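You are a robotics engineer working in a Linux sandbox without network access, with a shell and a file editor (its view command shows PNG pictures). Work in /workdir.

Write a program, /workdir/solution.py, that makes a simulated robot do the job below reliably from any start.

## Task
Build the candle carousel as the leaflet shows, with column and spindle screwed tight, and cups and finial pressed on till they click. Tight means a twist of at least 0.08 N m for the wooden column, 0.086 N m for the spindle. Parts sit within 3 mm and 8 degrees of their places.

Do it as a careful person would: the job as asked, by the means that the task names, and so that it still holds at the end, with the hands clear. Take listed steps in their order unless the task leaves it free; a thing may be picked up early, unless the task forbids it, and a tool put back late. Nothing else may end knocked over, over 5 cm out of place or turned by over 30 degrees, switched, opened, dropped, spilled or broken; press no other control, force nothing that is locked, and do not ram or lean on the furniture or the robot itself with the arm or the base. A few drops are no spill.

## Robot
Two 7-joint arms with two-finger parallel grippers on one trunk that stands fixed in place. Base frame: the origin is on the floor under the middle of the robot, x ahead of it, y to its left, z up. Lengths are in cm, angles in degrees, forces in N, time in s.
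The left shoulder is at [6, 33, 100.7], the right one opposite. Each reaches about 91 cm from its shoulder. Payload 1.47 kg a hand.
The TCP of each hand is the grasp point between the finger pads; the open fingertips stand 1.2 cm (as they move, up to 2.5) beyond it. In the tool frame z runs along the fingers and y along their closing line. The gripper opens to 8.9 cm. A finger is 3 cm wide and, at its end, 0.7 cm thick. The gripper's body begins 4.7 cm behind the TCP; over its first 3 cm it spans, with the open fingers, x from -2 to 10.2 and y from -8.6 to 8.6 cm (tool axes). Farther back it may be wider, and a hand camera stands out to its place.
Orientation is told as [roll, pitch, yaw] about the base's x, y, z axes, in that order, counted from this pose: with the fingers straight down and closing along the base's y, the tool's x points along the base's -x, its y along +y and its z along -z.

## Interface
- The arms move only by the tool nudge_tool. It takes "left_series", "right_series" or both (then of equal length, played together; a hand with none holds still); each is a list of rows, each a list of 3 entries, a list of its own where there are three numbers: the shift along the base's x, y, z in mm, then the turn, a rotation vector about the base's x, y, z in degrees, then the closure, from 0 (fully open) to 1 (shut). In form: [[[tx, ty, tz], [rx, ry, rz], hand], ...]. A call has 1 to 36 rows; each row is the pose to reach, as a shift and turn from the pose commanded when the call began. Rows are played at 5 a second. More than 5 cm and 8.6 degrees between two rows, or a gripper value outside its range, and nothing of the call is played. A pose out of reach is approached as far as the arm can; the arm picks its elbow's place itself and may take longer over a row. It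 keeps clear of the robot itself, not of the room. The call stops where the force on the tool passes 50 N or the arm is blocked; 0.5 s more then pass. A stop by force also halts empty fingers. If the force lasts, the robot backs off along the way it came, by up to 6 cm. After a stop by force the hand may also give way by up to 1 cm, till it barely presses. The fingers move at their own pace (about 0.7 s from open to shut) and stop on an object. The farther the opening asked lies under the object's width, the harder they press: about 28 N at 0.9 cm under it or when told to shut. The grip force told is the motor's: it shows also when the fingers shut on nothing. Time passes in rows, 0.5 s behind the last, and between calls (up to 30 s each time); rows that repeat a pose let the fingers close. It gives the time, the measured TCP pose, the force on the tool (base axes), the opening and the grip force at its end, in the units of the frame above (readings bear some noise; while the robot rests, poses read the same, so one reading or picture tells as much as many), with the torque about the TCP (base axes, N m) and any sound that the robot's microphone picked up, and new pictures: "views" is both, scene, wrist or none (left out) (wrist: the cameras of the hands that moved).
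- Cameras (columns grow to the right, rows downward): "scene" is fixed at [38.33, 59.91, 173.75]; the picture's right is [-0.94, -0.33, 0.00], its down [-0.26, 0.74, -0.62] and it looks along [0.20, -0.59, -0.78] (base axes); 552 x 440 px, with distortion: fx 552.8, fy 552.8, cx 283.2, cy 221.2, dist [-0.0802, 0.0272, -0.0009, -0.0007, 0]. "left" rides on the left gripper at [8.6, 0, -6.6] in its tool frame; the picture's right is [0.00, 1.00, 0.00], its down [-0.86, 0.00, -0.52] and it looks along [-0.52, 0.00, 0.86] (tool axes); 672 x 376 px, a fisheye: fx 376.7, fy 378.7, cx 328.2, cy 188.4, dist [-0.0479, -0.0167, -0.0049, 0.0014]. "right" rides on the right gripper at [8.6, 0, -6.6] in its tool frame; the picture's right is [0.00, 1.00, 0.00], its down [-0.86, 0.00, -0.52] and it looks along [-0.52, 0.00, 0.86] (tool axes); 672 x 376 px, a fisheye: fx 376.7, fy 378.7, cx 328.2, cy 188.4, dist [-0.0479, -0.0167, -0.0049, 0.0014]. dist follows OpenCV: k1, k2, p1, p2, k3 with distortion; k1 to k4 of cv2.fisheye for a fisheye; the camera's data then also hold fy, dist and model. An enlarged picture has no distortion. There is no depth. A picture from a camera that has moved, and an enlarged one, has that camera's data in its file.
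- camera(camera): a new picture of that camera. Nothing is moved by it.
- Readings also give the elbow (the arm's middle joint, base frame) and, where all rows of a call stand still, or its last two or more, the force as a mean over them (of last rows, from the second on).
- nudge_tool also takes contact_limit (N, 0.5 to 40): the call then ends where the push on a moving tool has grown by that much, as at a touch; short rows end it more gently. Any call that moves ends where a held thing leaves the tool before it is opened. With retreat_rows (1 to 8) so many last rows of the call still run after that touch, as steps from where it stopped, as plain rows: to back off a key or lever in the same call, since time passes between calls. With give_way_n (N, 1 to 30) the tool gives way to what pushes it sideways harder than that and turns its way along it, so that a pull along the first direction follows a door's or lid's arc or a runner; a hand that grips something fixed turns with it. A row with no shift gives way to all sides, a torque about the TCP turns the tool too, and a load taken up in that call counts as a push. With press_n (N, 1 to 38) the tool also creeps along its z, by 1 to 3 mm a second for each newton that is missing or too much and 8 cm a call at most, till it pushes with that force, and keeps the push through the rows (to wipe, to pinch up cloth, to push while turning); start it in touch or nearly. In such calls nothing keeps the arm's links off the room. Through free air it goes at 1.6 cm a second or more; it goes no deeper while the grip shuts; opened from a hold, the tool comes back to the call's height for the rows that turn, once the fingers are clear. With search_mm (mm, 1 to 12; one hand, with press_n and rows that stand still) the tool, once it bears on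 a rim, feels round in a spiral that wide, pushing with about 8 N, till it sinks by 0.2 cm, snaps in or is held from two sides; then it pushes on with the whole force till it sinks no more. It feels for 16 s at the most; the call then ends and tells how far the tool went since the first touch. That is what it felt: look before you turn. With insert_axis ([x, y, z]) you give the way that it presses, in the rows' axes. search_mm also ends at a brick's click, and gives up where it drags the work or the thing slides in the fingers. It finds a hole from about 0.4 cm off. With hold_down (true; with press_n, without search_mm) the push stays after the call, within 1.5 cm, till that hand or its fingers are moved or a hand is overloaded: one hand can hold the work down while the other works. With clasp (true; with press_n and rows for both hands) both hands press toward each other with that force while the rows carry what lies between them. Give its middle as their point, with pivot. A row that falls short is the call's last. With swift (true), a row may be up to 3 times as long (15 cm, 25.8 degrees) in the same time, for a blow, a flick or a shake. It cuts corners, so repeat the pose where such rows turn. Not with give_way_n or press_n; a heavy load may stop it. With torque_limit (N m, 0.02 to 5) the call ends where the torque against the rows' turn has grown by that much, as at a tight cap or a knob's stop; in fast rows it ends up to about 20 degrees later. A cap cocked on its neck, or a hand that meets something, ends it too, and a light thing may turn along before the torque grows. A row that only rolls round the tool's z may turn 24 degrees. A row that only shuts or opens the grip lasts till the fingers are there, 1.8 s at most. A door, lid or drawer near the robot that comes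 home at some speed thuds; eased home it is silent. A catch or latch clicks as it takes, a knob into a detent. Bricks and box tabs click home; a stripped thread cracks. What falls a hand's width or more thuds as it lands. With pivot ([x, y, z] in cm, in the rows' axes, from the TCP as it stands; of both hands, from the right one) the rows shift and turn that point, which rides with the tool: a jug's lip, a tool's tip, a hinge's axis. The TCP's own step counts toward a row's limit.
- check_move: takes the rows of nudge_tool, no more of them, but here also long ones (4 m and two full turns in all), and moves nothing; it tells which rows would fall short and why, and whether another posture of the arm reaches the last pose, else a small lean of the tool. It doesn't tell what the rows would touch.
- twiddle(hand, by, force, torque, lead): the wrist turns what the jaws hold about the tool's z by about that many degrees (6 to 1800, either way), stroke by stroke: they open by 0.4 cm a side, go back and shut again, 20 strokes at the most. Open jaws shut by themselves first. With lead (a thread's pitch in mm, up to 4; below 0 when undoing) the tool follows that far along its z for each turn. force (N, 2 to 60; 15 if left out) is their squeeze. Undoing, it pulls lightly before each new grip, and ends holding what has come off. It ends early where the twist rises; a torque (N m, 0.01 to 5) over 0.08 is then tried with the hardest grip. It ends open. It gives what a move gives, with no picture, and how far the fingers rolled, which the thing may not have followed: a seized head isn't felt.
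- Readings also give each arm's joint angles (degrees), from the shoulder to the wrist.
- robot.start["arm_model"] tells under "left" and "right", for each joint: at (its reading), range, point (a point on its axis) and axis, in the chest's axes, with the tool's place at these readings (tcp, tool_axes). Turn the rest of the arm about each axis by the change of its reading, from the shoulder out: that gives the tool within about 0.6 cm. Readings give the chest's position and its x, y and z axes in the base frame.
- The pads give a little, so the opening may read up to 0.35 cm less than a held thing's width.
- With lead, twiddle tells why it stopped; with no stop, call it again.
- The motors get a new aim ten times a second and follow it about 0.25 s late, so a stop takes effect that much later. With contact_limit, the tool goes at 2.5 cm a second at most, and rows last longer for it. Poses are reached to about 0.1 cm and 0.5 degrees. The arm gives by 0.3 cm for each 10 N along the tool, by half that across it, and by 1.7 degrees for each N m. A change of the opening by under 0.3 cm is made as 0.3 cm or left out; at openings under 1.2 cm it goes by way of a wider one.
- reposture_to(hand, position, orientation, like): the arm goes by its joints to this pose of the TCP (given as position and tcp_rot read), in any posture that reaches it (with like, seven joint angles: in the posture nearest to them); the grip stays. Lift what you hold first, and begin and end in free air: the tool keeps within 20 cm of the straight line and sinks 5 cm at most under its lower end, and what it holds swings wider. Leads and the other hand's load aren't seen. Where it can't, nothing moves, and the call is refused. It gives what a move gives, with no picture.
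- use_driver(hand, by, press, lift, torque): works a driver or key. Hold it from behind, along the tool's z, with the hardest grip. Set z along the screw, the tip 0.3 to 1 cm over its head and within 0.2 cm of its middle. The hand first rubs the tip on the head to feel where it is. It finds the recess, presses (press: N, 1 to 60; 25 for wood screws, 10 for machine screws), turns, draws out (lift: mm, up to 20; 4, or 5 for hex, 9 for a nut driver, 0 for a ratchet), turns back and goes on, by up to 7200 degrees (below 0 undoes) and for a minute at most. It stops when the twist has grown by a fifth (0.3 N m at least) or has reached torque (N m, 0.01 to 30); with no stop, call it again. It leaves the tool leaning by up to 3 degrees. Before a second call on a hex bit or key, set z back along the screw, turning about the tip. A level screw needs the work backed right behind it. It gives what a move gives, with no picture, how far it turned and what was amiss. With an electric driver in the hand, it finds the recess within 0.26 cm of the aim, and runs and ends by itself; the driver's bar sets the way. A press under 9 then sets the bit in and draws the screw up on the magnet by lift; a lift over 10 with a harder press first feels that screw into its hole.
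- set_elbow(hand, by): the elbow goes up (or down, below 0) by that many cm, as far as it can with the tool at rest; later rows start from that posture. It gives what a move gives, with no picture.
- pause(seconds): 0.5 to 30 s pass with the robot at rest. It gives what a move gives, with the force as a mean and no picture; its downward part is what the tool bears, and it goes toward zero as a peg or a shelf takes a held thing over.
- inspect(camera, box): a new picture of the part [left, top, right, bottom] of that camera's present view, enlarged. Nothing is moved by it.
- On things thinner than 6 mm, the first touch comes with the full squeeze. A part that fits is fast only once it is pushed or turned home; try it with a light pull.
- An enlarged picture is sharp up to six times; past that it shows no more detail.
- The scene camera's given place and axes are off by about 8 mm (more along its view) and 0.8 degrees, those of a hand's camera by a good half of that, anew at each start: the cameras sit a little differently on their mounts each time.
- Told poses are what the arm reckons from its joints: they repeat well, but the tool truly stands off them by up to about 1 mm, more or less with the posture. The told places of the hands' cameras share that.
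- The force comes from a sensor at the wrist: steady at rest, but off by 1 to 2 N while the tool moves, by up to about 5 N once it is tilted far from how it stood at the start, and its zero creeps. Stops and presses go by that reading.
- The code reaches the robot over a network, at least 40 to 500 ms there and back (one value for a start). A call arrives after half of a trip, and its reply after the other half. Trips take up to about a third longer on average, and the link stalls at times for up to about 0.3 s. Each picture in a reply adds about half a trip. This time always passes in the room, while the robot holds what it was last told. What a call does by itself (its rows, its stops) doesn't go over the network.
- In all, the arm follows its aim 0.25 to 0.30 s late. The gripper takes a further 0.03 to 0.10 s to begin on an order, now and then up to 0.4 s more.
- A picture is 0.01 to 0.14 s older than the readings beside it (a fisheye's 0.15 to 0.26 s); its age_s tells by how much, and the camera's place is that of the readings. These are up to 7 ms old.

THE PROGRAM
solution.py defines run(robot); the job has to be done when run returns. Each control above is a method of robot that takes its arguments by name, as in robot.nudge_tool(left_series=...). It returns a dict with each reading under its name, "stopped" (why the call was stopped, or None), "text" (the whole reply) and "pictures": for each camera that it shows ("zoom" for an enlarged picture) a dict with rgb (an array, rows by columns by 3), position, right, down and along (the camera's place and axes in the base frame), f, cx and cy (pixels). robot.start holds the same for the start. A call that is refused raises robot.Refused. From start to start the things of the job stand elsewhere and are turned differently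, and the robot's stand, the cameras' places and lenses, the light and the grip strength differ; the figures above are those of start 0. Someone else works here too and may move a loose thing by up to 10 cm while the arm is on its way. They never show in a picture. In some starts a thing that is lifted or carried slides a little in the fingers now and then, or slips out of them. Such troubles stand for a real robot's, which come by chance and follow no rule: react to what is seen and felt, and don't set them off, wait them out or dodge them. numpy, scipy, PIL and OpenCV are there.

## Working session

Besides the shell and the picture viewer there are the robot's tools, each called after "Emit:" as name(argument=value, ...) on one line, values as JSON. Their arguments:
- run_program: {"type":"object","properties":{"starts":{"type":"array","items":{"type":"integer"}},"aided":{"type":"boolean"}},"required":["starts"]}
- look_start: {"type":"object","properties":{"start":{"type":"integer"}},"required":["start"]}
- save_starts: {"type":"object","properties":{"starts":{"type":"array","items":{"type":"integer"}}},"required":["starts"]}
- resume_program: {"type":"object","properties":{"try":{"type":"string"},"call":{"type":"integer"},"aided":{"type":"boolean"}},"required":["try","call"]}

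Start 0 reads:
time_s: 0.0
left_position: [39.49, 54.95, 106.02]
left_tcp_rot: [0.0, 0.0, 0.0]
left_wrist_force: [0.0, 0.0, 0.0]
left_ft_torque: [0.0, 0.0, 0.0]
left_finger_gap: 8.87
left_grip_force: 0.0
left_joint angles: [-37.4, -15.3, 3.6, 117.4, 1.0, 77.9, 145.8]
left_elbow: [4.1, 31.09, 130.29]
right_position: [43.69, -23.96, 98.75]
right_tcp_rot: [0.0, 0.1, 0.0]
right_wrist_force: [0.0, 0.0, 0.0]
right_ft_torque: [0.0, 0.0, 0.0]
right_finger_gap: 8.87
right_grip_force: 0.1
right_joint angles: [83.6, -35.8, -58.0, 128.6, -30.9, 74.7, -139.8]
right_elbow: [8.8, -48.29, 126.09]
chest position: [-0.01, 0.01, 100.68]
chest axes: [[1.0, 0.0, 0.0], [0.0, 1.0, 0.0], [0.0, 0.0, 1.0]]
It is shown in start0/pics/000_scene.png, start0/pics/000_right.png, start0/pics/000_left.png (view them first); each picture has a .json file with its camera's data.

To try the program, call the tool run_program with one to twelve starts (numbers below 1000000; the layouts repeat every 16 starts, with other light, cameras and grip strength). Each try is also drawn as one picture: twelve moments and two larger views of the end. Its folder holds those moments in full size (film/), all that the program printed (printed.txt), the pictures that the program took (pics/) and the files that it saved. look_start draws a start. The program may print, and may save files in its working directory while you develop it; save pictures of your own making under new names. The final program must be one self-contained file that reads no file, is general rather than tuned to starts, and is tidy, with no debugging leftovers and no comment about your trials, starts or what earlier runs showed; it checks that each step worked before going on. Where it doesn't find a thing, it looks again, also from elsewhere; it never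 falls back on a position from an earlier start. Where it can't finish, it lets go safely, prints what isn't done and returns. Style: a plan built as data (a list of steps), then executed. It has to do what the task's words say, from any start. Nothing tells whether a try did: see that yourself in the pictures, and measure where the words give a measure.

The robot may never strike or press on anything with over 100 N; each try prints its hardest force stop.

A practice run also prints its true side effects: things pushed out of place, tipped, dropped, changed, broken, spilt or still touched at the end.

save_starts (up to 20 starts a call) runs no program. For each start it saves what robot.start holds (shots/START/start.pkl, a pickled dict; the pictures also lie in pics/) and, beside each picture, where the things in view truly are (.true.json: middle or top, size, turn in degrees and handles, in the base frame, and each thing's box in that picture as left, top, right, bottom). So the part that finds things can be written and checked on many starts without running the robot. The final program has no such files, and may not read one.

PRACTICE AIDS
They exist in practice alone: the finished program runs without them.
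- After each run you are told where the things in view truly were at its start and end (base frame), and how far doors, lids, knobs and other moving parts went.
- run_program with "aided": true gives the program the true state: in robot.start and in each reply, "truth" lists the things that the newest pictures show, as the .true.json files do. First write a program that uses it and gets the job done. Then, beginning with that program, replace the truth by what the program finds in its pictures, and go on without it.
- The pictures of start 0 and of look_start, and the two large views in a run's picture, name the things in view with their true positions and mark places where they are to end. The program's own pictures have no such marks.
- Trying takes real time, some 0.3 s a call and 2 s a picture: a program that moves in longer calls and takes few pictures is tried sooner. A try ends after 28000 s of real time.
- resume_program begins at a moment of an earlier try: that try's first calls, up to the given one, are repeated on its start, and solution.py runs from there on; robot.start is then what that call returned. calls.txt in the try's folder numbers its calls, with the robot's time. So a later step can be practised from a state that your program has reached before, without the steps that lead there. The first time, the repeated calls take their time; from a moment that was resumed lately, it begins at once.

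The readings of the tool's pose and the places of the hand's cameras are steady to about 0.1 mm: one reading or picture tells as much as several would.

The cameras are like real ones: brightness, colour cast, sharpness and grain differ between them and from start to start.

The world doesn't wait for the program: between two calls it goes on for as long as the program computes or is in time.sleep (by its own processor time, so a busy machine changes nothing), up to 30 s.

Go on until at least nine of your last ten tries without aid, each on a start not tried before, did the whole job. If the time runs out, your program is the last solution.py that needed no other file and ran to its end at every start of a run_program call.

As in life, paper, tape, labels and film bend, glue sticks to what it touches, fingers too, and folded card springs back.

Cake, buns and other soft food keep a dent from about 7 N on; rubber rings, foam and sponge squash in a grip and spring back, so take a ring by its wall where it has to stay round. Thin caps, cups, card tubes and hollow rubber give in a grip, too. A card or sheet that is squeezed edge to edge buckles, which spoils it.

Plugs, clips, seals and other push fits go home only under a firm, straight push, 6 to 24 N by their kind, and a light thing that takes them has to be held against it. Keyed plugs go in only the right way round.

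```bash
cd /workdir; ls -laR . | head -60; cat start0/pics/*.json; nproc; free -g; python3 -c "import cv2, scipy, numpy; print(cv2.__version__, scipy.__version__, numpy.__version__)"
```

```text
.:
total 16
drwxr-xr-x  4 agent agent 4096 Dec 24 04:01 .
drwxr-xr-x 22 root  root  4096 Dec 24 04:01 ..
drwxr-xr-x  2 agent agent 4096 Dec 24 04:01 pics
drwxr-xr-x  3 agent agent 4096 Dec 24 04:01 start0

./pics:
total 8
drwxr-xr-x 2 agent agent 4096 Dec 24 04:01 .
drwxr-xr-x 4 agent agent 4096 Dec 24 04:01 ..

./start0:
total 12
drwxr-xr-x 3 agent agent 4096 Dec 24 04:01 .
drwxr-xr-x 4 agent agent 4096 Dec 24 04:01 ..
drwxr-xr-x 2 agent agent 4096 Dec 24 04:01 pics

./start0/pics:
total 1092
drwxr-xr-x 2 agent agent   4096 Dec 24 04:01 .
drwxr-xr-x 3 agent agent   4096 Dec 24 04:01 ..
-rw-r--r-- 1 agent agent    272 Jan  1  1970 000_left.json
-rw-r--r-- 1 agent agent 320308 Jan  1  1970 000_left.png
-rw-r--r-- 1 agent agent    271 Jan  1  1970 000_right.json
-rw-r--r-- 1 agent agent 381371 Jan  1  1970 000_right.png
-rw-r--r-- 1 agent agent    277 Jan  1  1970 000_scene.json
-rw-r--r-- 1 agent agent 388326 Jan  1  1970 000_scene.png
{"position": [30.89, 54.96, 112.68], "right": [0.0003, 1.0, 0.0002], "down": [0.8563, -0.0003, 0.5165], "along": [0.5165, -0.0001, -0.8563], "f": 376.7, "cx": 328.2, "cy": 188.4, "fy": 378.7, "dist": [-0.0479, -0.0167, -0.0049, 0.0014], "model": "fisheye", "age_s": 0.188}{"position": [35.07, -23.87, 105.35], "right": [0.0006, 1.0, 0.0006], "down": [0.8568, -0.0008, 0.5157], "along": [0.5157, 0.0002, -0.8568], "f": 376.7, "cx": 328.2, "cy": 188.4, "fy": 378.7, "dist": [-0.0479, -0.0167, -0.0049, 0.0014], "model": "fisheye", "age_s": 0.18}{"position": [38.33, 59.91, 173.75], "right": [-0.9449, -0.3274, 0.0], "down": [-0.2566, 0.7407, -0.6208], "along":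 [0.2032, -0.5866, -0.7839], "f": 552.8, "cx": 283.2, "cy": 221.2, "fy": 552.8, "dist": [-0.0802, 0.0272, -0.0009, -0.0007, 0], "model": "radial", "age_s": 0.035}2
               total        used        free      shared  buff/cache   available
Mem:               3           0           3           0           0           3
Swap:              0           0           0
4.12.0 1.16.1 2.3.5
```

View /workdir/start0/pics/000_scene.png

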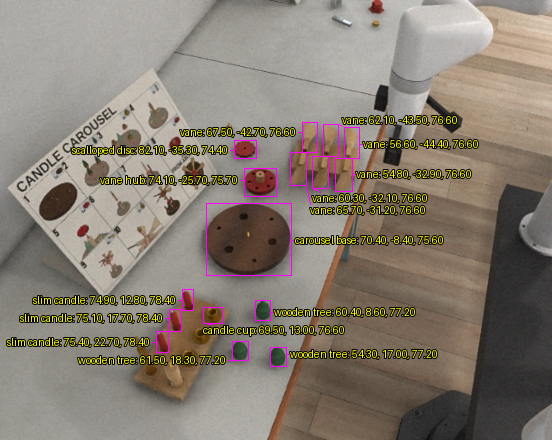

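View /workdir/start0/pics/000_right.png

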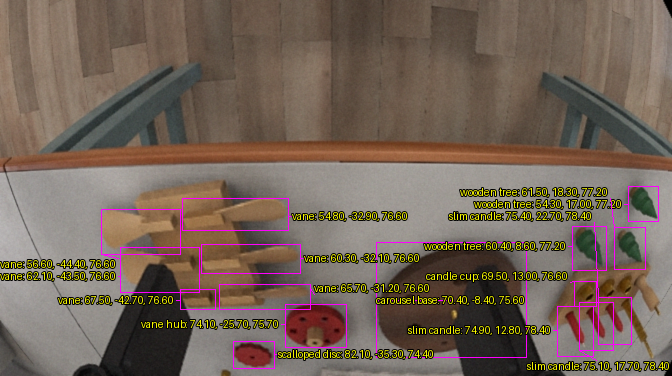

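View /workdir/start0/pics/000_left.png

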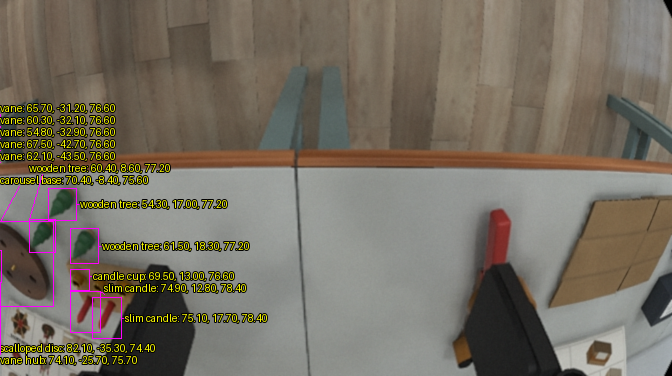

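Emit:
save_starts(starts=[0,1,2,3,4,5,6,7,8,9,10,11,12,13,14,15])

```text
shots/0: start.pkl, pics/000_scene.true.json, pics/000_right.true.json, pics/000_left.true.json
shots/1: start.pkl, pics/000_scene.true.json, pics/000_right.true.json, pics/000_left.true.json
shots/2: start.pkl, pics/000_scene.true.json, pics/000_right.true.json, pics/000_left.true.json
shots/3: start.pkl, pics/000_scene.true.json, pics/000_right.true.json, pics/000_left.true.json
shots/4: start.pkl, pics/000_scene.true.json, pics/000_right.true.json, pics/000_left.true.json
shots/5: start.pkl, pics/000_scene.true.json, pics/000_right.true.json, pics/000_left.true.json
shots/6: start.pkl, pics/000_scene.true.json, pics/000_right.true.json, pics/000_left.true.json
shots/7: start.pkl, pics/000_scene.true.json, pics/000_right.true.json, pics/000_left.true.json
shots/8: start.pkl, pics/000_scene.true.json, pics/000_right.true.json, pics/000_left.true.json
shots/9: start.pkl, pics/000_scene.true.json, pics/000_right.true.json, pics/000_left.true.json
shots/10: start.pkl, pics/000_scene.true.json, pics/000_right.true.json, pics/000_left.true.json
shots/11: start.pkl, pics/000_scene.true.json, pics/000_right.true.json, pics/000_left.true.json
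shots/12: start.pkl, pics/000_scene.true.json, pics/000_right.true.json, pics/000_left.true.json
shots/13: start.pkl, pics/000_scene.true.json, pics/000_right.true.json, pics/000_left.true.json
shots/14: start.pkl, pics/000_scene.true.json, pics/000_right.true.json, pics/000_left.true.json
shots/15: start.pkl, pics/000_scene.true.json, pics/000_right.true.json, pics/000_left.true.json
```

Emit:
look_start(start=1)

```text
time_s: 0.0
left_position: [49.49, 60.83, 100.26]
left_tcp_rot: [0.0, 0.0, 0.0]
left_wrist_force: [0.0, 0.0, 0.0]
left_ft_torque: [0.0, 0.0, 0.0]
left_finger_gap: 8.88
left_grip_force: 0.2
left_joint angles: [6.4, 10.2, -42.4, 101.6, 7.2, 70.9, 142.1]
left_elbow: [15.37, 35.51, 128.82]
right_position: [38.3, -26.0, 106.02]
right_tcp_rot: [0.0, -0.1, 0.0]
right_wrist_force: [0.0, 0.0, 0.0]
right_ft_torque: [0.0, 0.0, 0.0]
right_finger_gap: 8.88
right_grip_force: 0.0
right_joint angles: [72.9, -43.9, -41.7, 127.1, -27.5, 88.8, -139.1]
right_elbow: [4.21, -50.8, 124.47]
chest position: [-0.02, -0.0, 100.7]
chest axes: [[1.0, 0.0, 0.0], [0.0, 1.0, 0.0], [0.0, 0.0, 1.0]]
pictures: runs/002_start1/pics/000_scene.png, runs/002_start1/pics/000_right.png, runs/002_start1/pics/000_left.png
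```

```bash
cd /workdir; python3 -c "
import json
d=json.load(open('shots/0/pics/000_scene.true.json'))
print(type(d))
for t in (d if isinstance(d,list) else d.items()): print(t)
import pickle
s=pickle.load(open('shots/0/start.pkl','rb'))
for k,v in s.items():
    if k!='pictures': print(k,':',v)
for k,v in s['pictures'].items(): print(k,{a:(b if a!='rgb' else b.shape) for a,b in v.items()})
"
python3 -c "
from PIL import Image
for g in range(2):
  W=Image.new('RGB',(552*3,440*3))
  for i in range(8):
    W.paste(Image.open(f'/workdir/shots/{g*8+i}/pics/000_scene.png'),(552*(i%3),440*(i//3)))
  W.save(f'/workdir/pics/all{g}.png')
"
```

```text
<class 'dict'>
('time_s', 0.0)
('things', [{'name': 'carousel base', 'centre': [70.4, -8.4, 75.6], 'size': [19.0, 19.0, 3.2], 'yaw': -88.0, 'tilt': 0, 'foot_top_z': [74.0, 77.2], 'box': [206, 203, 291, 275]}, {'name': 'slim candle', 'centre': [74.9, 12.8, 78.4], 'size': [1.4, 1.4, 7.6], 'yaw': -93.0, 'tilt': 0, 'foot_top_z': [74.6, 82.2], 'box': [182, 289, 193, 310]}, {'name': 'wooden tree', 'centre': [60.4, 8.6, 77.2], 'size': [3.0, 3.0, 6.4], 'yaw': -83.0, 'tilt': 0, 'foot_top_z': [74.0, 80.4], 'box': [255, 300, 270, 320]}, {'name': 'slim candle', 'centre': [75.1, 17.7, 78.4], 'size': [1.4, 1.4, 7.6], 'yaw': -93.0, 'tilt': 0, 'foot_top_z': [74.6, 82.2], 'box': [169, 309, 181, 331]}, {'name': 'wooden tree', 'centre': [54.3, 17.0, 77.2], 'size': [3.0, 3.0, 6.4], 'yaw': -115.0, 'tilt': 0, 'foot_top_z': [74.0, 80.4], 'box': [270, 347, 286, 366]}, {'name': 'slim candle', 'centre': [75.4, 22.7, 78.4], 'size': [1.4, 1.4, 7.6], 'yaw': -93.0, 'tilt': 0, 'foot_top_z': [74.6, 82.2], 'box': [156, 331, 168, 352]}, {'name': 'wooden tree', 'centre': [61.5, 18.3, 77.2], 'size': [3.0, 3.0, 6.4], 'yaw': -76.0, 'tilt': 0, 'foot_top_z': [74.0, 80.4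], 'box': [232, 341, 248, 360]}, {'name': 'scalloped disc', 'centre': [82.1, -35.3, 74.4], 'size': [5.8, 5.8, 0.9], 'yaw': -90.0, 'tilt': 0, 'foot_top_z': [74.0, 74.9], 'box': [234, 140, 256, 158]}, {'name': 'vane hub', 'centre': [74.1, -25.7, 75.7], 'size': [7.8, 7.8, 3.4], 'yaw': -88.0, 'tilt': 0, 'foot_top_z': [74.0, 77.4], 'box': [244, 168, 276, 196]}, {'name': 'vane', 'centre': [56.6, -44.4, 76.6], 'size': [10.2, 3.9, 2.9], 'yaw': -81.0, 'tilt': 0, 'foot_top_z': [75.1, 78.0], 'box': [344, 127, 359, 158]}, {'name': 'vane', 'centre': [62.1, -43.5, 76.6], 'size': [10.2, 3.9, 2.9], 'yaw': -81.0, 'tilt': 0, 'foot_top_z': [75.1, 78.0], 'box': [323, 124, 338, 156]}, {'name': 'vane', 'centre': [67.5, -42.7, 76.6], 'size': [10.2, 3.9, 2.9], 'yaw': -81.0, 'tilt': 0, 'foot_top_z': [75.1, 78.0], 'box': [302, 122, 317, 152]}, {'name': 'vane', 'centre': [54.8, -32.9, 76.6], 'size': [10.2, 3.9, 2.9], 'yaw': 99.0, 'tilt': 0, 'foot_top_z': [75.1, 78.0], 'box': [335, 158, 352, 191]}, {'name': 'vane', 'centre': [60.3, -32.1, 76.6], 'size': [10.2, 3.9, 2.9], 'yaw': 99.0, 'tilt': 0, 'foot_top_z': [75.1, 78.0], 'box': [312, 156, 328, 188]}, {'name': 'vane', 'centre': [65.7, -31.2, 76.6], 'size': [10.2, 3.9, 2.9], 'yaw': 99.0, 'tilt': 0, 'foot_top_z': [75.1, 78.0], 'box': [290, 152, 306, 185]}, {'name': 'candle cup', 'centre': [69.5, 13.0, 76.6], 'size': [3.6, 3.6, 2.8], 'yaw': -93.0, 'tilt': 0, 'foot_top_z': [75.2, 78.0], 'box': [203, 307, 222, 323]}])
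stopped : None
text : time_s: 0.0
left_position: [39.49, 54.95, 106.02]
left_tcp_rot: [0.0, 0.0, 0.0]
left_wrist_force: [0.0, 0.0, 0.0]
left_ft_torque: [0.0, 0.0, 0.0]
left_finger_gap: 8.87
left_grip_force: 0.0
left_joint angles: [-37.4, -15.3, 3.6, 117.4, 1.0, 77.9, 145.8]
left_elbow: [4.1, 31.09, 130.29]
right_position: [43.69, -23.96, 98.75]
right_tcp_rot: [0.0, 0.1, 0.0]
right_wrist_force: [0.0, 0.0, 0.0]
right_ft_torque: [0.0, 0.0, 0.0]
right_finger_gap: 8.87
right_grip_force: 0.1
right_joint angles: [83.6, -35.8, -58.0, 128.6, -30.9, 74.7, -139.8]
right_elbow: [8.8, -48.29, 126.09]
chest position: [-0.01, 0.01, 100.68]
chest axes: [[1.0, 0.0, 0.0], [0.0, 1.0, 0.0], [0.0, 0.0, 1.0]]
time_s : 0.0
left_position : [39.49, 54.95, 106.02]
left_tcp_rot : [0.0, 0.0, 0.0]
left_wrist_force : [0.0, 0.0, 0.0]
left_ft_torque : [0.0, 0.0, 0.0]
left_finger_gap : 8.87
left_grip_force : 0.0
left_joint angles : [-37.4, -15.3, 3.6, 117.4, 1.0, 77.9, 145.8]
left_elbow : [4.1, 31.09, 130.29]
right_position : [43.69, -23.96, 98.75]
right_tcp_rot : [0.0, 0.1, 0.0]
right_wrist_force : [0.0, 0.0, 0.0]
right_ft_torque : [0.0, 0.0, 0.0]
right_finger_gap : 8.87
right_grip_force : 0.1
right_joint angles : [83.6, -35.8, -58.0, 128.6, -30.9, 74.7, -139.8]
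right_elbow : [8.8, -48.29, 126.09]
chest position : [-0.01, 0.01, 100.68]
chest axes : [[1.0, 0.0, 0.0], [0.0, 1.0, 0.0], [0.0, 0.0, 1.0]]
arm_model : {'left': {'at': [-37.43, -15.32, 3.62, 117.44, 0.97, 77.85, 145.85], 'range': [[-175.0, 175.0], [-116.0, 118.0], [-175.0, 175.0], [-3.0, 181.0], [-175.0, 175.0], [-95.0, 178.0], [-175.0, 175.0]], 'point': [[6.0, 33.0, 0.0], [6.0, 33.0, 0.0], [-0.15, 28.3, 28.26], [4.07, 31.1, 29.64], [33.2, 50.71, 30.01], [33.2, 50.71, 30.01], [39.49, 54.97, 20.31]], 'axis': [[0.0, 0.0, -1.0], [-0.6078, 0.7941, 0.0], [0.2097, 0.1606, -0.9645], [-0.5583, 0.8295, 0.0167], [-0.809, -0.5487, 0.2106], [-0.5613, 0.8276, 0.0001], [0.0002, 0.0, 1.0]], 'slides': [False, False, False, False, False, False, False], 'tcp': [39.49, 54.97, 5.33], 'tool_axes': [[-1.0, 0.0001, 0.0002], [0.0001, 1.0, 0.0], [-0.0002, 0.0, -1.0]]}, 'right': {'at': [83.62, -35.79, -58.04, 128.61, -30.89, 74.71, -139.78], 'range': [[-175.0, 175.0], [-116.0, 118.0], [-175.0, 175.0], [-3.0, 181.0], [-175.0, 175.0], [-95.0, 178.0], [-175.0, 175.0]], 'point': [[6.0, -33.0, 0.0], [6.0, -33.0, 0.0], [4.1, -50.03, 23.77], [8.77, -48.29, 25.39], [37.92, -28.88, 22.75], [37.92, -28.88, 22.75], [43.71, -23.97, 13.04]], 'axis': [[0.0, 0.0, 1.0], [-0.9938, 0.1111, 0.0], [-0.065, -0.5812, 0.8111], [-0.4495, 0.7428, 0.4962], [0.7367, 0.6224, -0.2643], [-0.6451, 0.7641, 0.0013], [-0.0013, 0.0006, -1.0]], 'slides': [False, False, False, False, False, False, False], 'tcp': [43.69, -23.96, -1.94], 'tool_axes': [[-1.0, 0.0007, 0.0013], [0.0007, 1.0, 0.0006], [-0.0013, 0.0006, -1.0]]}}
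scene {'position': array([ 38.33,  59.91, 173.75]), 'right': array([-0.9449, -0.3274,  0.    ]), 'down': array([-0.2566,  0.7407, -0.6208]), 'along': array([ 0.2032, -0.5866, -0.7839]), 'f': 552.8, 'cx': 283.2, 'cy': 221.2, 'fy': 552.8, 'dist': array([-0.0802,  0.0272, -0.0009, -0.0007,  0.    ]), 'model': 'radial', 'age_s': 0.035, 'rgb': (440, 552, 3)}
right {'position': array([ 35.07, -23.87, 105.35]), 'right': array([6.e-04, 1.e+00, 6.e-04]), 'down': array([ 8.568e-01, -8.000e-04,  5.157e-01]), 'along': array([ 5.157e-01,  2.000e-04, -8.568e-01]), 'f': 376.7, 'cx': 328.2, 'cy': 188.4, 'fy': 378.7, 'dist': array([-0.0479, -0.0167, -0.0049,  0.0014]), 'model': 'fisheye', 'age_s': 0.18, 'rgb': (376, 672, 3)}
left {'position': array([ 30.89,  54.96, 112.68]), 'right': array([3.e-04, 1.e+00, 2.e-04]), 'down': array([ 8.563e-01, -3.000e-04,  5.165e-01]), 'along': array([ 5.165e-01, -1.000e-04, -8.563e-01]), 'f': 376.7, 'cx': 328.2, 'cy': 188.4, 'fy': 378.7, 'dist': array([-0.0479, -0.0167, -0.0049,  0.0014]), 'model': 'fisheye', 'age_s': 0.188, 'rgb': (376, 672, 3)}
```

View /workdir/pics/all0.png

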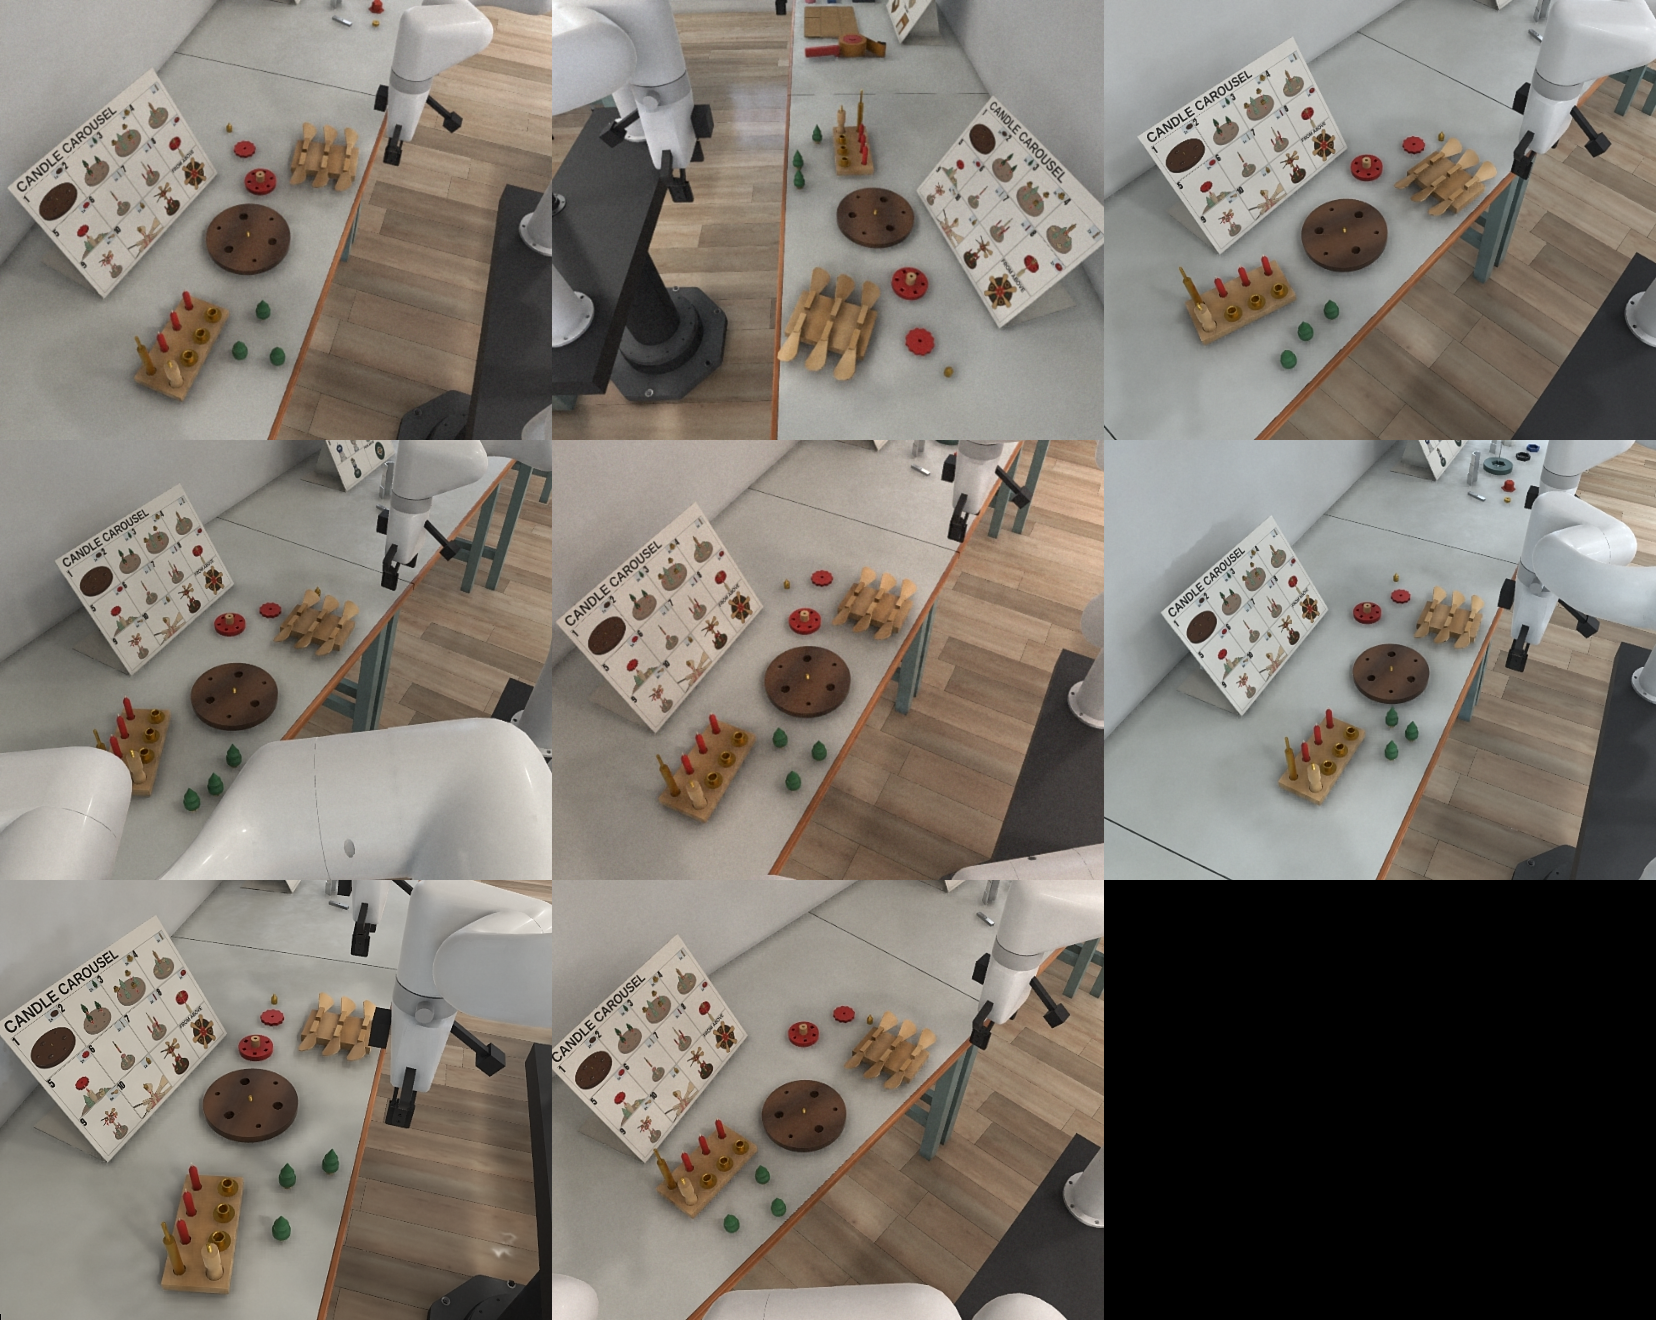

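View /workdir/pics/all1.png

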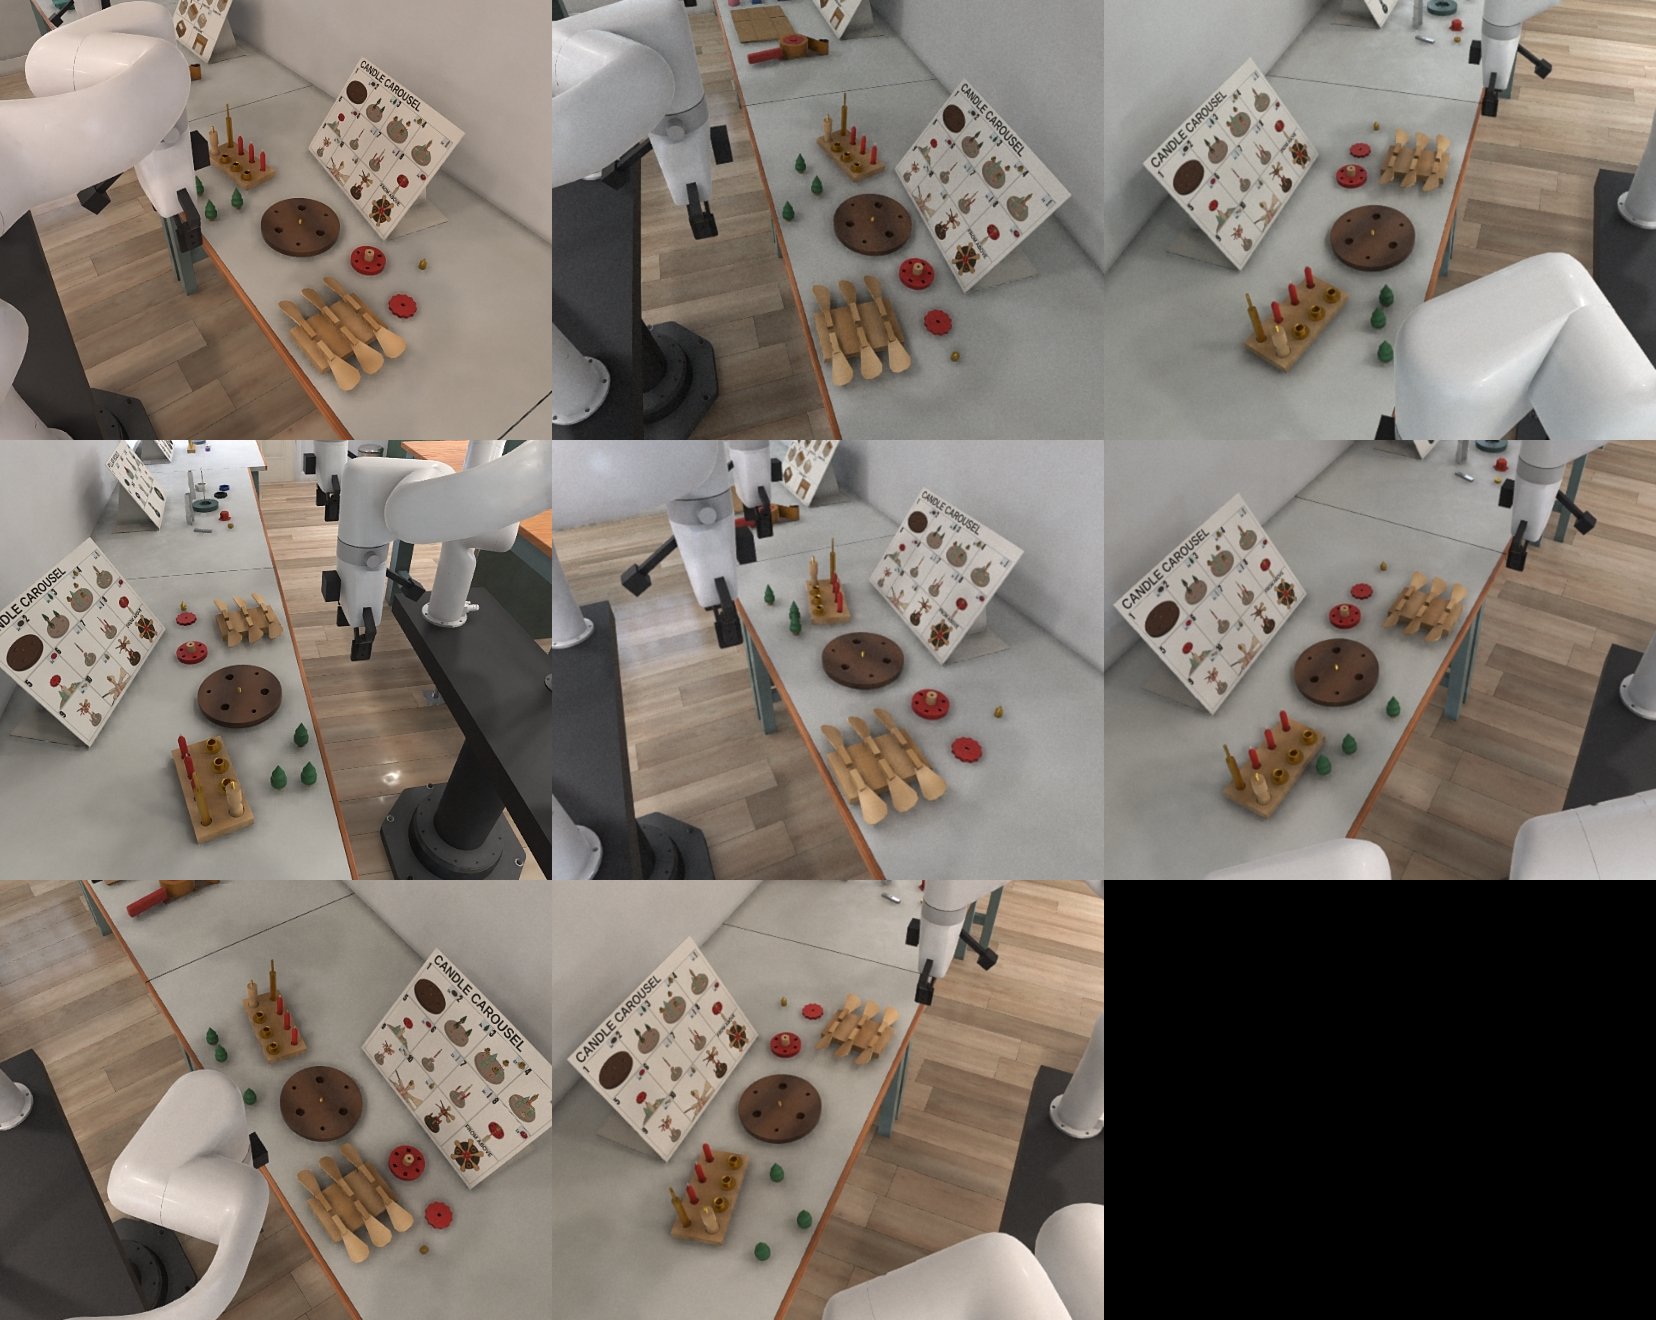

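```bash
cd /workdir; cat > tab.py <<'E'
import json,pickle
for s in range(16):
    seen={}
    for c in ['scene','left','right']:
        d=json.load(open(f'shots/{s}/pics/000_{c}.true.json'))
        for t in d['things']:
            seen[(t['name'],tuple(t.get('centre',t.get('top',[]))))]=t
    st=pickle.load(open(f'shots/{s}/start.pkl','rb'))
    print('---',s,st['left_position'],st['right_position'],st['chest position'],st['pictures']['scene']['position'],st['pictures']['scene']['f'],st['pictures']['left']['f'])
    for k in sorted(seen):
        t=seen[k]
        if s<2 or t['name'] not in('vane','slim candle'):print('  ',t['name'],t.get('centre'),t['size'] if s<2 else '',t['yaw'],t['foot_top_z'] if s<2 else '',{a:b for a,b in t.items() if a not in('name','centre','size','yaw','tilt','foot_top_z','box')} or '')
E
python3 tab.py
cat > solution.py <<'E'
def run(robot):
    for b in ([0,60,230,300],[10,140,120,230],[80,70,190,160],[50,190,160,280],[120,120,230,210],[125,280,245,405],[280,115,370,200],[215,115,285,200],[200,195,295,280]):
        r=robot.inspect(camera='scene',box=b)
        print({k:(v if k!='rgb' else v.shape) for k,v in r['pictures']['zoom'].items()})
        print(r.get('truth'))
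    print(robot.start.get('truth'))
E
```

```text
--- 0 [39.49, 54.95, 106.02] [43.69, -23.96, 98.75] [-0.01, 0.01, 100.68] [ 38.33  59.91 173.75] 552.8 376.7
   candle cup [69.5, 13.0, 76.6] [3.6, 3.6, 2.8] -93.0 [75.2, 78.0] 
   carousel base [70.4, -8.4, 75.6] [19.0, 19.0, 3.2] -88.0 [74.0, 77.2] 
   scalloped disc [82.1, -35.3, 74.4] [5.8, 5.8, 0.9] -90.0 [74.0, 74.9] 
   slim candle [74.9, 12.8, 78.4] [1.4, 1.4, 7.6] -93.0 [74.6, 82.2] 
   slim candle [75.1, 17.7, 78.4] [1.4, 1.4, 7.6] -93.0 [74.6, 82.2] 
   slim candle [75.4, 22.7, 78.4] [1.4, 1.4, 7.6] -93.0 [74.6, 82.2] 
   vane [54.8, -32.9, 76.6] [10.2, 3.9, 2.9] 99.0 [75.1, 78.0] 
   vane [56.6, -44.4, 76.6] [10.2, 3.9, 2.9] -81.0 [75.1, 78.0] 
   vane [60.3, -32.1, 76.6] [10.2, 3.9, 2.9] 99.0 [75.1, 78.0] 
   vane [62.1, -43.5, 76.6] [10.2, 3.9, 2.9] -81.0 [75.1, 78.0] 
   vane [65.7, -31.2, 76.6] [10.2, 3.9, 2.9] 99.0 [75.1, 78.0] 
   vane [67.5, -42.7, 76.6] [10.2, 3.9, 2.9] -81.0 [75.1, 78.0] 
   vane hub [74.1, -25.7, 75.7] [7.8, 7.8, 3.4] -88.0 [74.0, 77.4] 
   wooden tree [54.3, 17.0, 77.2] [3.0, 3.0, 6.4] -115.0 [74.0, 80.4] 
   wooden tree [60.4, 8.6, 77.2] [3.0, 3.0, 6.4] -83.0 [74.0, 80.4] 
   wooden tree [61.5, 18.3, 77.2] [3.0, 3.0, 6.4] -76.0 [74.0, 80.4] 
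--- 1 [49.49, 60.83, 100.26] [38.3, -26.0, 106.02] [-0.02, -0.0, 100.7] [ 59.51 -78.87 151.84] 430.2 376.7
   candle cup [66.7, 11.7, 76.6] [3.6, 3.6, 2.8] -90.0 [75.2, 78.0] 
   carousel base [73.0, -7.2, 75.6] [19.0, 19.0, 3.2] -88.0 [74.0, 77.2] 
   scalloped disc [78.2, -40.5, 74.4] [5.8, 5.8, 0.9] -115.0 [74.0, 74.9] 
   slim candle [72.0, 16.8, 78.4] [1.4, 1.4, 7.6] -90.0 [74.6, 82.2] 
   slim candle [72.0, 21.8, 78.4] [1.4, 1.4, 7.6] -90.0 [74.6, 82.2] 
   slim candle [72.1, 11.8, 78.4] [1.4, 1.4, 7.6] -90.0 [74.6, 82.2] 
   vane [53.9, -39.7, 76.6] [10.2, 3.9, 2.9] -111.0 [75.1, 78.0] 
   vane [58.1, -28.8, 76.6] [10.2, 3.9, 2.9] 69.0 [75.1, 78.0] 
   vane [59.0, -41.6, 76.6] [10.2, 3.9, 2.9] -111.0 [75.1, 78.0] 
   vane [63.2, -30.8, 76.6] [10.2, 3.9, 2.9] 69.0 [75.1, 78.0] 
   vane [64.1, -43.6, 76.6] [10.2, 3.9, 2.9] -111.0 [75.1, 78.0] 
   vane [68.3, -32.8, 76.6] [10.2, 3.9, 2.9] 69.0 [75.1, 78.0] 
   vane hub [78.3, -26.9, 75.7] [7.8, 7.8, 3.4] -75.0 [74.0, 77.4] 
   wooden tree [54.0, 12.9, 77.2] [3.0, 3.0, 6.4] -103.0 [74.0, 80.4] 
   wooden tree [54.4, 5.1, 77.2] [3.0, 3.0, 6.4] -110.0 [74.0, 80.4] 
   wooden tree [59.4, 24.4, 77.2] [3.0, 3.0, 6.4] -115.0 [74.0, 80.4] 
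--- 2 [39.78, 54.45, 106.04] [38.39, -25.85, 105.87] [-0.0, -0.0, 100.72] [ 15.55  43.14 173.5 ] 552.8 376.7
   candle cup [68.2, 11.9, 76.6]  -109.0  
   carousel base [68.6, -8.0, 75.6]  -112.0  
   scalloped disc [74.5, -40.2, 74.4]  -77.0  
   vane hub [78.2, -26.4, 75.7]  -99.0  
   wooden tree [56.2, 21.0, 77.2]  -61.0  
   wooden tree [57.2, 8.2, 77.2]  -66.0  
   wooden tree [57.8, 14.8, 77.2]  -79.0  
--- 3 [40.15, 53.99, 105.93] [43.19, -35.02, 99.51] [0.01, -0.0, 100.69] [ 11.85  57.46 162.17] 552.8 376.7
   candle cup [74.6, 8.4, 76.6]  -60.0  
   carousel base [65.7, -6.6, 75.6]  -93.0  
   scalloped disc [76.4, -36.6, 74.4]  -72.0  
   vane hub [81.5, -25.9, 75.7]  -72.0  
   wooden tree [54.1, 14.9, 77.2]  -80.0  
   wooden tree [55.1, 7.8, 77.2]  -123.0  
   wooden tree [55.6, 19.9, 77.2]  -97.0  
--- 4 [39.94, 54.26, 105.99] [43.58, -35.09, 108.17] [0.01, 0.01, 100.72] [ 25.79  54.88 171.5 ] 552.8 376.7
   candle cup [69.5, 10.8, 76.6]  -86.0  
   carousel base [65.1, -9.6, 75.6]  -90.0  
   scalloped disc [78.4, -41.4, 74.4]  -92.0  
   vane hub [74.7, -25.5, 75.7]  -96.0  
   wooden tree [54.0, 5.9, 77.2]  -110.0  
   wooden tree [55.3, 13.9, 77.2]  -99.0  
   wooden tree [62.3, 6.9, 77.2]  -117.0  
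--- 5 [38.77, 5.44, 109.13] [42.03, -27.71, 109.09] [0.0, -0.02, 100.7] [ 34.08  78.88 175.65] 552.8 376.7
   candle cup [69.0, 13.2, 76.6]  -93.0  
   carousel base [68.7, -8.8, 75.6]  -98.0  
   scalloped disc [78.1, -38.1, 74.4]  -117.0  
   vane hub [83.7, -27.2, 75.7]  -104.0  
   wooden tree [56.9, 7.2, 77.2]  -70.0  
   wooden tree [59.1, 13.7, 77.2]  -63.0  
   wooden tree [62.5, 5.4, 77.2]  -110.0  
--- 6 [45.87, 6.29, 100.02] [57.66, -32.22, 101.4] [0.0, 0.01, 100.71] [ 48.34  56.39 147.04] 498.3 376.7
   candle cup [70.5, 12.7, 76.6]  -77.0  
   carousel base [73.6, -8.4, 75.6]  -89.0  
   scalloped disc [77.9, -37.6, 74.4]  -79.0  
   vane hub [78.2, -25.5, 75.7]  -78.0  
   wooden tree [54.9, 2.7, 77.2]  -71.0  
   wooden tree [59.7, 17.7, 77.2]  -93.0  
   wooden tree [61.5, 7.7, 77.2]  -91.0  
--- 7 [40.34, 53.63, 109.05] [36.58, -28.34, 107.72] [-0.01, 0.01, 100.69] [ 14.14  41.04 173.81] 542.3 376.7
   candle cup [68.9, 6.8, 76.6]  -84.0  
   carousel base [65.4, -9.2, 75.6]  -102.0  
   scalloped disc [80.1, -40.2, 74.4]  -100.0  
   vane hub [82.9, -27.7, 75.7]  -99.0  
   wooden tree [53.1, 11.4, 77.2]  -85.0  
   wooden tree [57.5, 19.9, 77.2]  -84.0  
   wooden tree [60.7, 8.4, 77.2]  -54.0  
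--- 8 [49.54, 60.67, 101.17] [37.81, -26.61, 106.77] [0.01, -0.02, 100.7] [ 26.73 -72.13 147.18] 446.4 376.7
   candle cup [69.6, 12.3, 76.6]  -82.0  
   carousel base [71.6, -9.8, 75.6]  -98.0  
   scalloped disc [76.2, -40.3, 74.4]  -115.0  
   vane hub [78.3, -26.9, 75.7]  -75.0  
   wooden tree [55.1, 4.8, 77.2]  -104.0  
   wooden tree [56.5, 15.1, 77.2]  -83.0  
   wooden tree [62.6, 5.2, 77.2]  -79.0  
--- 9 [40.16, 53.8, 109.05] [36.99, -27.81, 109.08] [0.01, -0.01, 100.68] [ 41.31 -74.07 153.24] 439.4 376.7
   candle cup [74.8, 9.4, 76.6]  -75.0  
   carousel base [72.6, -9.2, 75.6]  -95.0  
   scalloped disc [76.5, -38.2, 74.4]  -100.0  
   vane hub [77.1, -25.8, 75.7]  -83.0  
   wooden tree [53.5, -1.6, 77.2]  -104.0  
   wooden tree [60.5, 14.9, 77.2]  -105.0  
   wooden tree [62.6, 5.3, 77.2]  -66.0  
--- 10 [40.04, 54.08, 109.07] [44.84, -29.44, 100.99] [-0.0, -0.02, 100.71] [ 39.21  71.68 164.21] 552.8 376.7
   candle cup [68.7, 10.8, 76.6]  -108.0  
   carousel base [65.8, -8.1, 75.6]  -112.0  
   scalloped disc [78.0, -38.1, 74.4]  -52.0  
   vane hub [76.9, -27.2, 75.7]  -74.0  
   wooden tree [54.9, 20.6, 77.2]  -72.0  
   wooden tree [58.1, 8.2, 77.2]  -74.0  
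   wooden tree [58.2, 13.9, 77.2]  -89.0  
--- 11 [45.86, 6.35, 99.88] [41.95, -33.17, 107.16] [0.01, -0.01, 100.69] [ 65.65  64.82 144.39] 436.6 376.7
   candle cup [72.1, 7.3, 76.6]  -75.0  
   carousel base [65.8, -8.1, 75.6]  -98.0  
   scalloped disc [79.1, -41.6, 74.4]  -94.0  
   vane hub [77.0, -25.6, 75.7]  -75.0  
   wooden tree [54.4, 7.1, 77.2]  -87.0  
   wooden tree [54.6, 16.5, 77.2]  -77.0  
   wooden tree [60.2, 16.5, 77.2]  -100.0  
--- 12 [53.33, 8.14, 104.49] [38.59, -25.53, 105.74] [-0.01, 0.0, 100.67] [ 33.09 -77.81 139.7 ] 441.9 376.7
   candle cup [67.8, 12.1, 76.6]  -107.0  
   carousel base [70.2, -8.3, 75.6]  -71.0  
   scalloped disc [76.4, -39.7, 74.4]  -110.0  
   vane hub [76.6, -26.8, 75.7]  -80.0  
   wooden tree [58.2, 24.7, 77.2]  -79.0  
   wooden tree [60.0, 8.7, 77.2]  -89.0  
   wooden tree [61.6, 14.0, 77.2]  -99.0  
--- 13 [40.37, 53.54, 102.94] [38.81, -25.21, 108.34] [0.01, -0.01, 100.71] [ 26.41  58.31 167.84] 552.8 376.7
   candle cup [66.8, 9.5, 76.6]  -92.0  
   carousel base [71.0, -9.5, 75.6]  -90.0  
   scalloped disc [78.7, -36.7, 74.4]  -93.0  
   vane hub [78.0, -26.4, 75.7]  -85.0  
   wooden tree [54.7, -4.6, 77.2]  -70.0  
   wooden tree [58.7, 7.4, 77.2]  -93.0  
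   wooden tree [60.9, 13.7, 77.2]  -98.0  
--- 14 [48.55, 62.2, 103.94] [39.56, -24.03, 106.34] [0.01, -0.0, 100.7] [ 34.76 -46.91 172.47] 486.2 376.7
   candle cup [67.5, 12.5, 76.6]  -101.0  
   carousel base [69.5, -5.2, 75.6]  -91.0  
   scalloped disc [76.0, -39.9, 74.4]  -86.0  
   vane hub [77.3, -27.2, 75.7]  -75.0  
   wooden tree [55.9, 17.8, 77.2]  -102.0  
   wooden tree [56.0, 3.9, 77.2]  -73.0  
   wooden tree [56.3, 23.3, 77.2]  -120.0  
--- 15 [49.49, 60.81, 100.06] [43.92, -24.63, 107.37] [0.0, 0.02, 100.7] [ 30.23  58.93 174.35] 552.8 376.7
   candle cup [72.1, 9.4, 76.6]  -78.0  
   carousel base [70.2, -8.5, 75.6]  -101.0  
   scalloped disc [76.5, -41.6, 74.4]  -80.0  
   vane hub [77.7, -27.4, 75.7]  -69.0  
   wooden tree [53.3, 15.7, 77.2]  -82.0  
   wooden tree [57.9, 24.7, 77.2]  -78.0  
   wooden tree [62.8, 8.3, 77.2]  -91.0  
```

Emit:
run_program(starts=[0], aided=true)

```text
start 0: the program ran to its end; ended at 2 s after 9 calls; force stops 0; side effects: none; picture: runs/003_start0/film.png
truly, at the start (base frame, cm): carousel base middle [70.4, -8.4, 75.6], turned -88.0 degrees; slim candle middle [74.9, 12.8, 78.4], turned -93.0 degrees; wooden tree middle [60.4, 8.6, 77.2], turned -83.0 degrees; slim candle middle [75.1, 17.7, 78.4], turned -93.0 degrees; wooden tree middle [54.3, 17.0, 77.2], turned -115.0 degrees; slim candle middle [75.4, 22.7, 78.4], turned -93.0 degrees; wooden tree middle [61.5, 18.3, 77.2], turned -76.0 degrees; scalloped disc middle [82.1, -35.3, 74.4], turned -90.0 degrees; vane hub middle [74.1, -25.7, 75.7], turned -88.0 degrees; vane middle [56.6, -44.4, 76.6], turned -81.0 degrees; vane middle [62.1, -43.5, 76.6], turned -81.0 degrees; vane middle [67.5, -42.7, 76.6], turned -81.0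 degrees; vane middle [54.8, -32.9, 76.6], turned 99.0 degrees; vane middle [60.3, -32.1, 76.6], turned 99.0 degrees; vane middle [65.7, -31.2, 76.6], turned 99.0 degrees; candle cup middle [69.5, 13.0, 76.6], turned -93.0 degrees
truly, at the end (base frame, cm): carousel base middle [70.4, -8.4, 75.6], turned -88.0 degrees; slim candle middle [74.9, 12.8, 78.4], turned -93.0 degrees; wooden tree middle [60.4, 8.6, 77.2], turned -83.0 degrees; slim candle middle [75.1, 17.7, 78.4], turned -93.0 degrees; wooden tree middle [54.3, 17.0, 77.2], turned -115.0 degrees; slim candle middle [75.4, 22.7, 78.4], turned -93.0 degrees; wooden tree middle [61.5, 18.3, 77.2], turned -76.0 degrees; scalloped disc middle [82.1, -35.3, 74.4], turned -90.0 degrees; vane hub middle [74.1, -25.7, 75.7], turned -88.0 degrees; vane middle [56.6, -44.4, 76.6], turned -81.0 degrees; vane middle [62.1, -43.5, 76.6], turned -81.0 degrees; vane middle [67.5, -42.7, 76.6], turned -81.0 degrees; vane middle [54.8, -32.9, 76.6], turned 99.0 degrees; vane middle [60.3, -32.1, 76.6], turned 99.0 degrees; vane middle [65.7, -31.2, 76.6], turned 99.0 degrees; candle cup middle [69.5, 13.0, 76.6], turned -93.0 degrees
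5.1, 78.0]}, {'name': 'vane', 'centre': [60.3, -32.1, 76.6], 'size': [10.2, 3.9, 2.9], 'yaw': 99.0, 'tilt': 0, 'foot_top_z': [75.1, 78.0]}, {'name': 'vane', 'centre': [65.7, -31.2, 76.6], 'size': [10.2, 3.9, 2.9], 'yaw': 99.0, 'tilt': 0, 'foot_top_z': [75.1, 78.0]}, {'name': 'candle cup', 'centre': [69.5, 13.0, 76.6], 'size': [3.6, 3.6, 2.8], 'yaw': -93.0, 'tilt': 0, 'foot_top_z': [75.2, 78.0]}]
[{'name': 'carousel base', 'centre': [70.4, -8.4, 75.6], 'size': [19.0, 19.0, 3.2], 'yaw': -88.0, 'tilt': 0, 'foot_top_z': [74.0, 77.2]}, {'name': 'slim candle', 'centre': [74.9, 12.8, 78.4], 'size': [1.4, 1.4, 7.6], 'yaw': -93.0, 'tilt': 0, 'foot_top_z': [74.6, 82.2]}, {'name': 'wooden tree', 'centre': [60.4, 8.6, 77.2], 'size': [3.0, 3.0, 6.4], 'yaw': -83.0, 'tilt': 0, 'foot_top_z': [74.0, 80.4]}, {'name': 'slim candle', 'centre': [75.1, 17.7, 78.4], 'size': [1.4, 1.4, 7.6], 'yaw': -93.0, 'tilt': 0, 'foot_top_z': [74.6, 82.2]}, {'name': 'wooden tree', 'centre': [54.3, 17.0, 77.2], 'size': [3.0, 3.0, 6.4], 'yaw': -115.0, 'tilt': 0, 'foot_top_z': [74.0, 80.4]}, {'name': 'slim candle', 'centre': [75.4, 22.7, 78.4], 'size': [1.4, 1.4, 7.6], 'yaw': -93.0, 'tilt': 0, 'foot_top_z': [74.6, 82.2]}, {'name': 'wooden tree', 'centre': [61.5, 18.3, 77.2], 'size': [3.0, 3.0, 6.4], 'yaw': -76.0, 'tilt': 0, 'foot_top_z': [74.0, 80.4]}, {'name': 'scalloped disc', 'centre': [82.1, -35.3, 74.4], 'size': [5.8, 5.8, 0.9], 'yaw': -90.0, 'tilt': 0, 'foot_top_z': [74.0, 74.9]}, {'name': 'vane hub', 'centre': [74.1, -25.7, 75.7], 'size': [7.8, 7.8, 3.4], 'yaw': -88.0, 'tilt': 0, 'foot_top_z': [74.0, 77.4]}, {'name': 'vane', 'centre': [56.6, -44.4, 76.6], 'size': [10.2, 3.9, 2.9], 'yaw': -81.0, 'tilt': 0, 'foot_top_z': [75.1, 78.0]}, {'name': 'vane', 'centre': [62.1, -43.5, 76.6], 'size': [10.2, 3.9, 2.9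], 'yaw': -81.0, 'tilt': 0, 'foot_top_z': [75.1, 78.0]}, {'name': 'vane', 'centre': [67.5, -42.7, 76.6], 'size': [10.2, 3.9, 2.9], 'yaw': -81.0, 'tilt': 0, 'foot_top_z': [75.1, 78.0]}, {'name': 'vane', 'centre': [54.8, -32.9, 76.6], 'size': [10.2, 3.9, 2.9], 'yaw': 99.0, 'tilt': 0, 'foot_top_z': [75.1, 78.0]}, {'name': 'vane', 'centre': [60.3, -32.1, 76.6], 'size': [10.2, 3.9, 2.9], 'yaw': 99.0, 'tilt': 0, 'foot_top_z': [75.1, 78.0]}, {'name': 'vane', 'centre': [65.7, -31.2, 76.6], 'size': [10.2, 3.9, 2.9], 'yaw': 99.0, 'tilt': 0, 'foot_top_z': [75.1, 78.0]}, {'name': 'candle cup', 'centre': [69.5, 13.0, 76.6], 'size': [3.6, 3.6, 2.8], 'yaw': -93.0, 'tilt': 0, 'foot_top_z': [75.2, 78.0]}]
```

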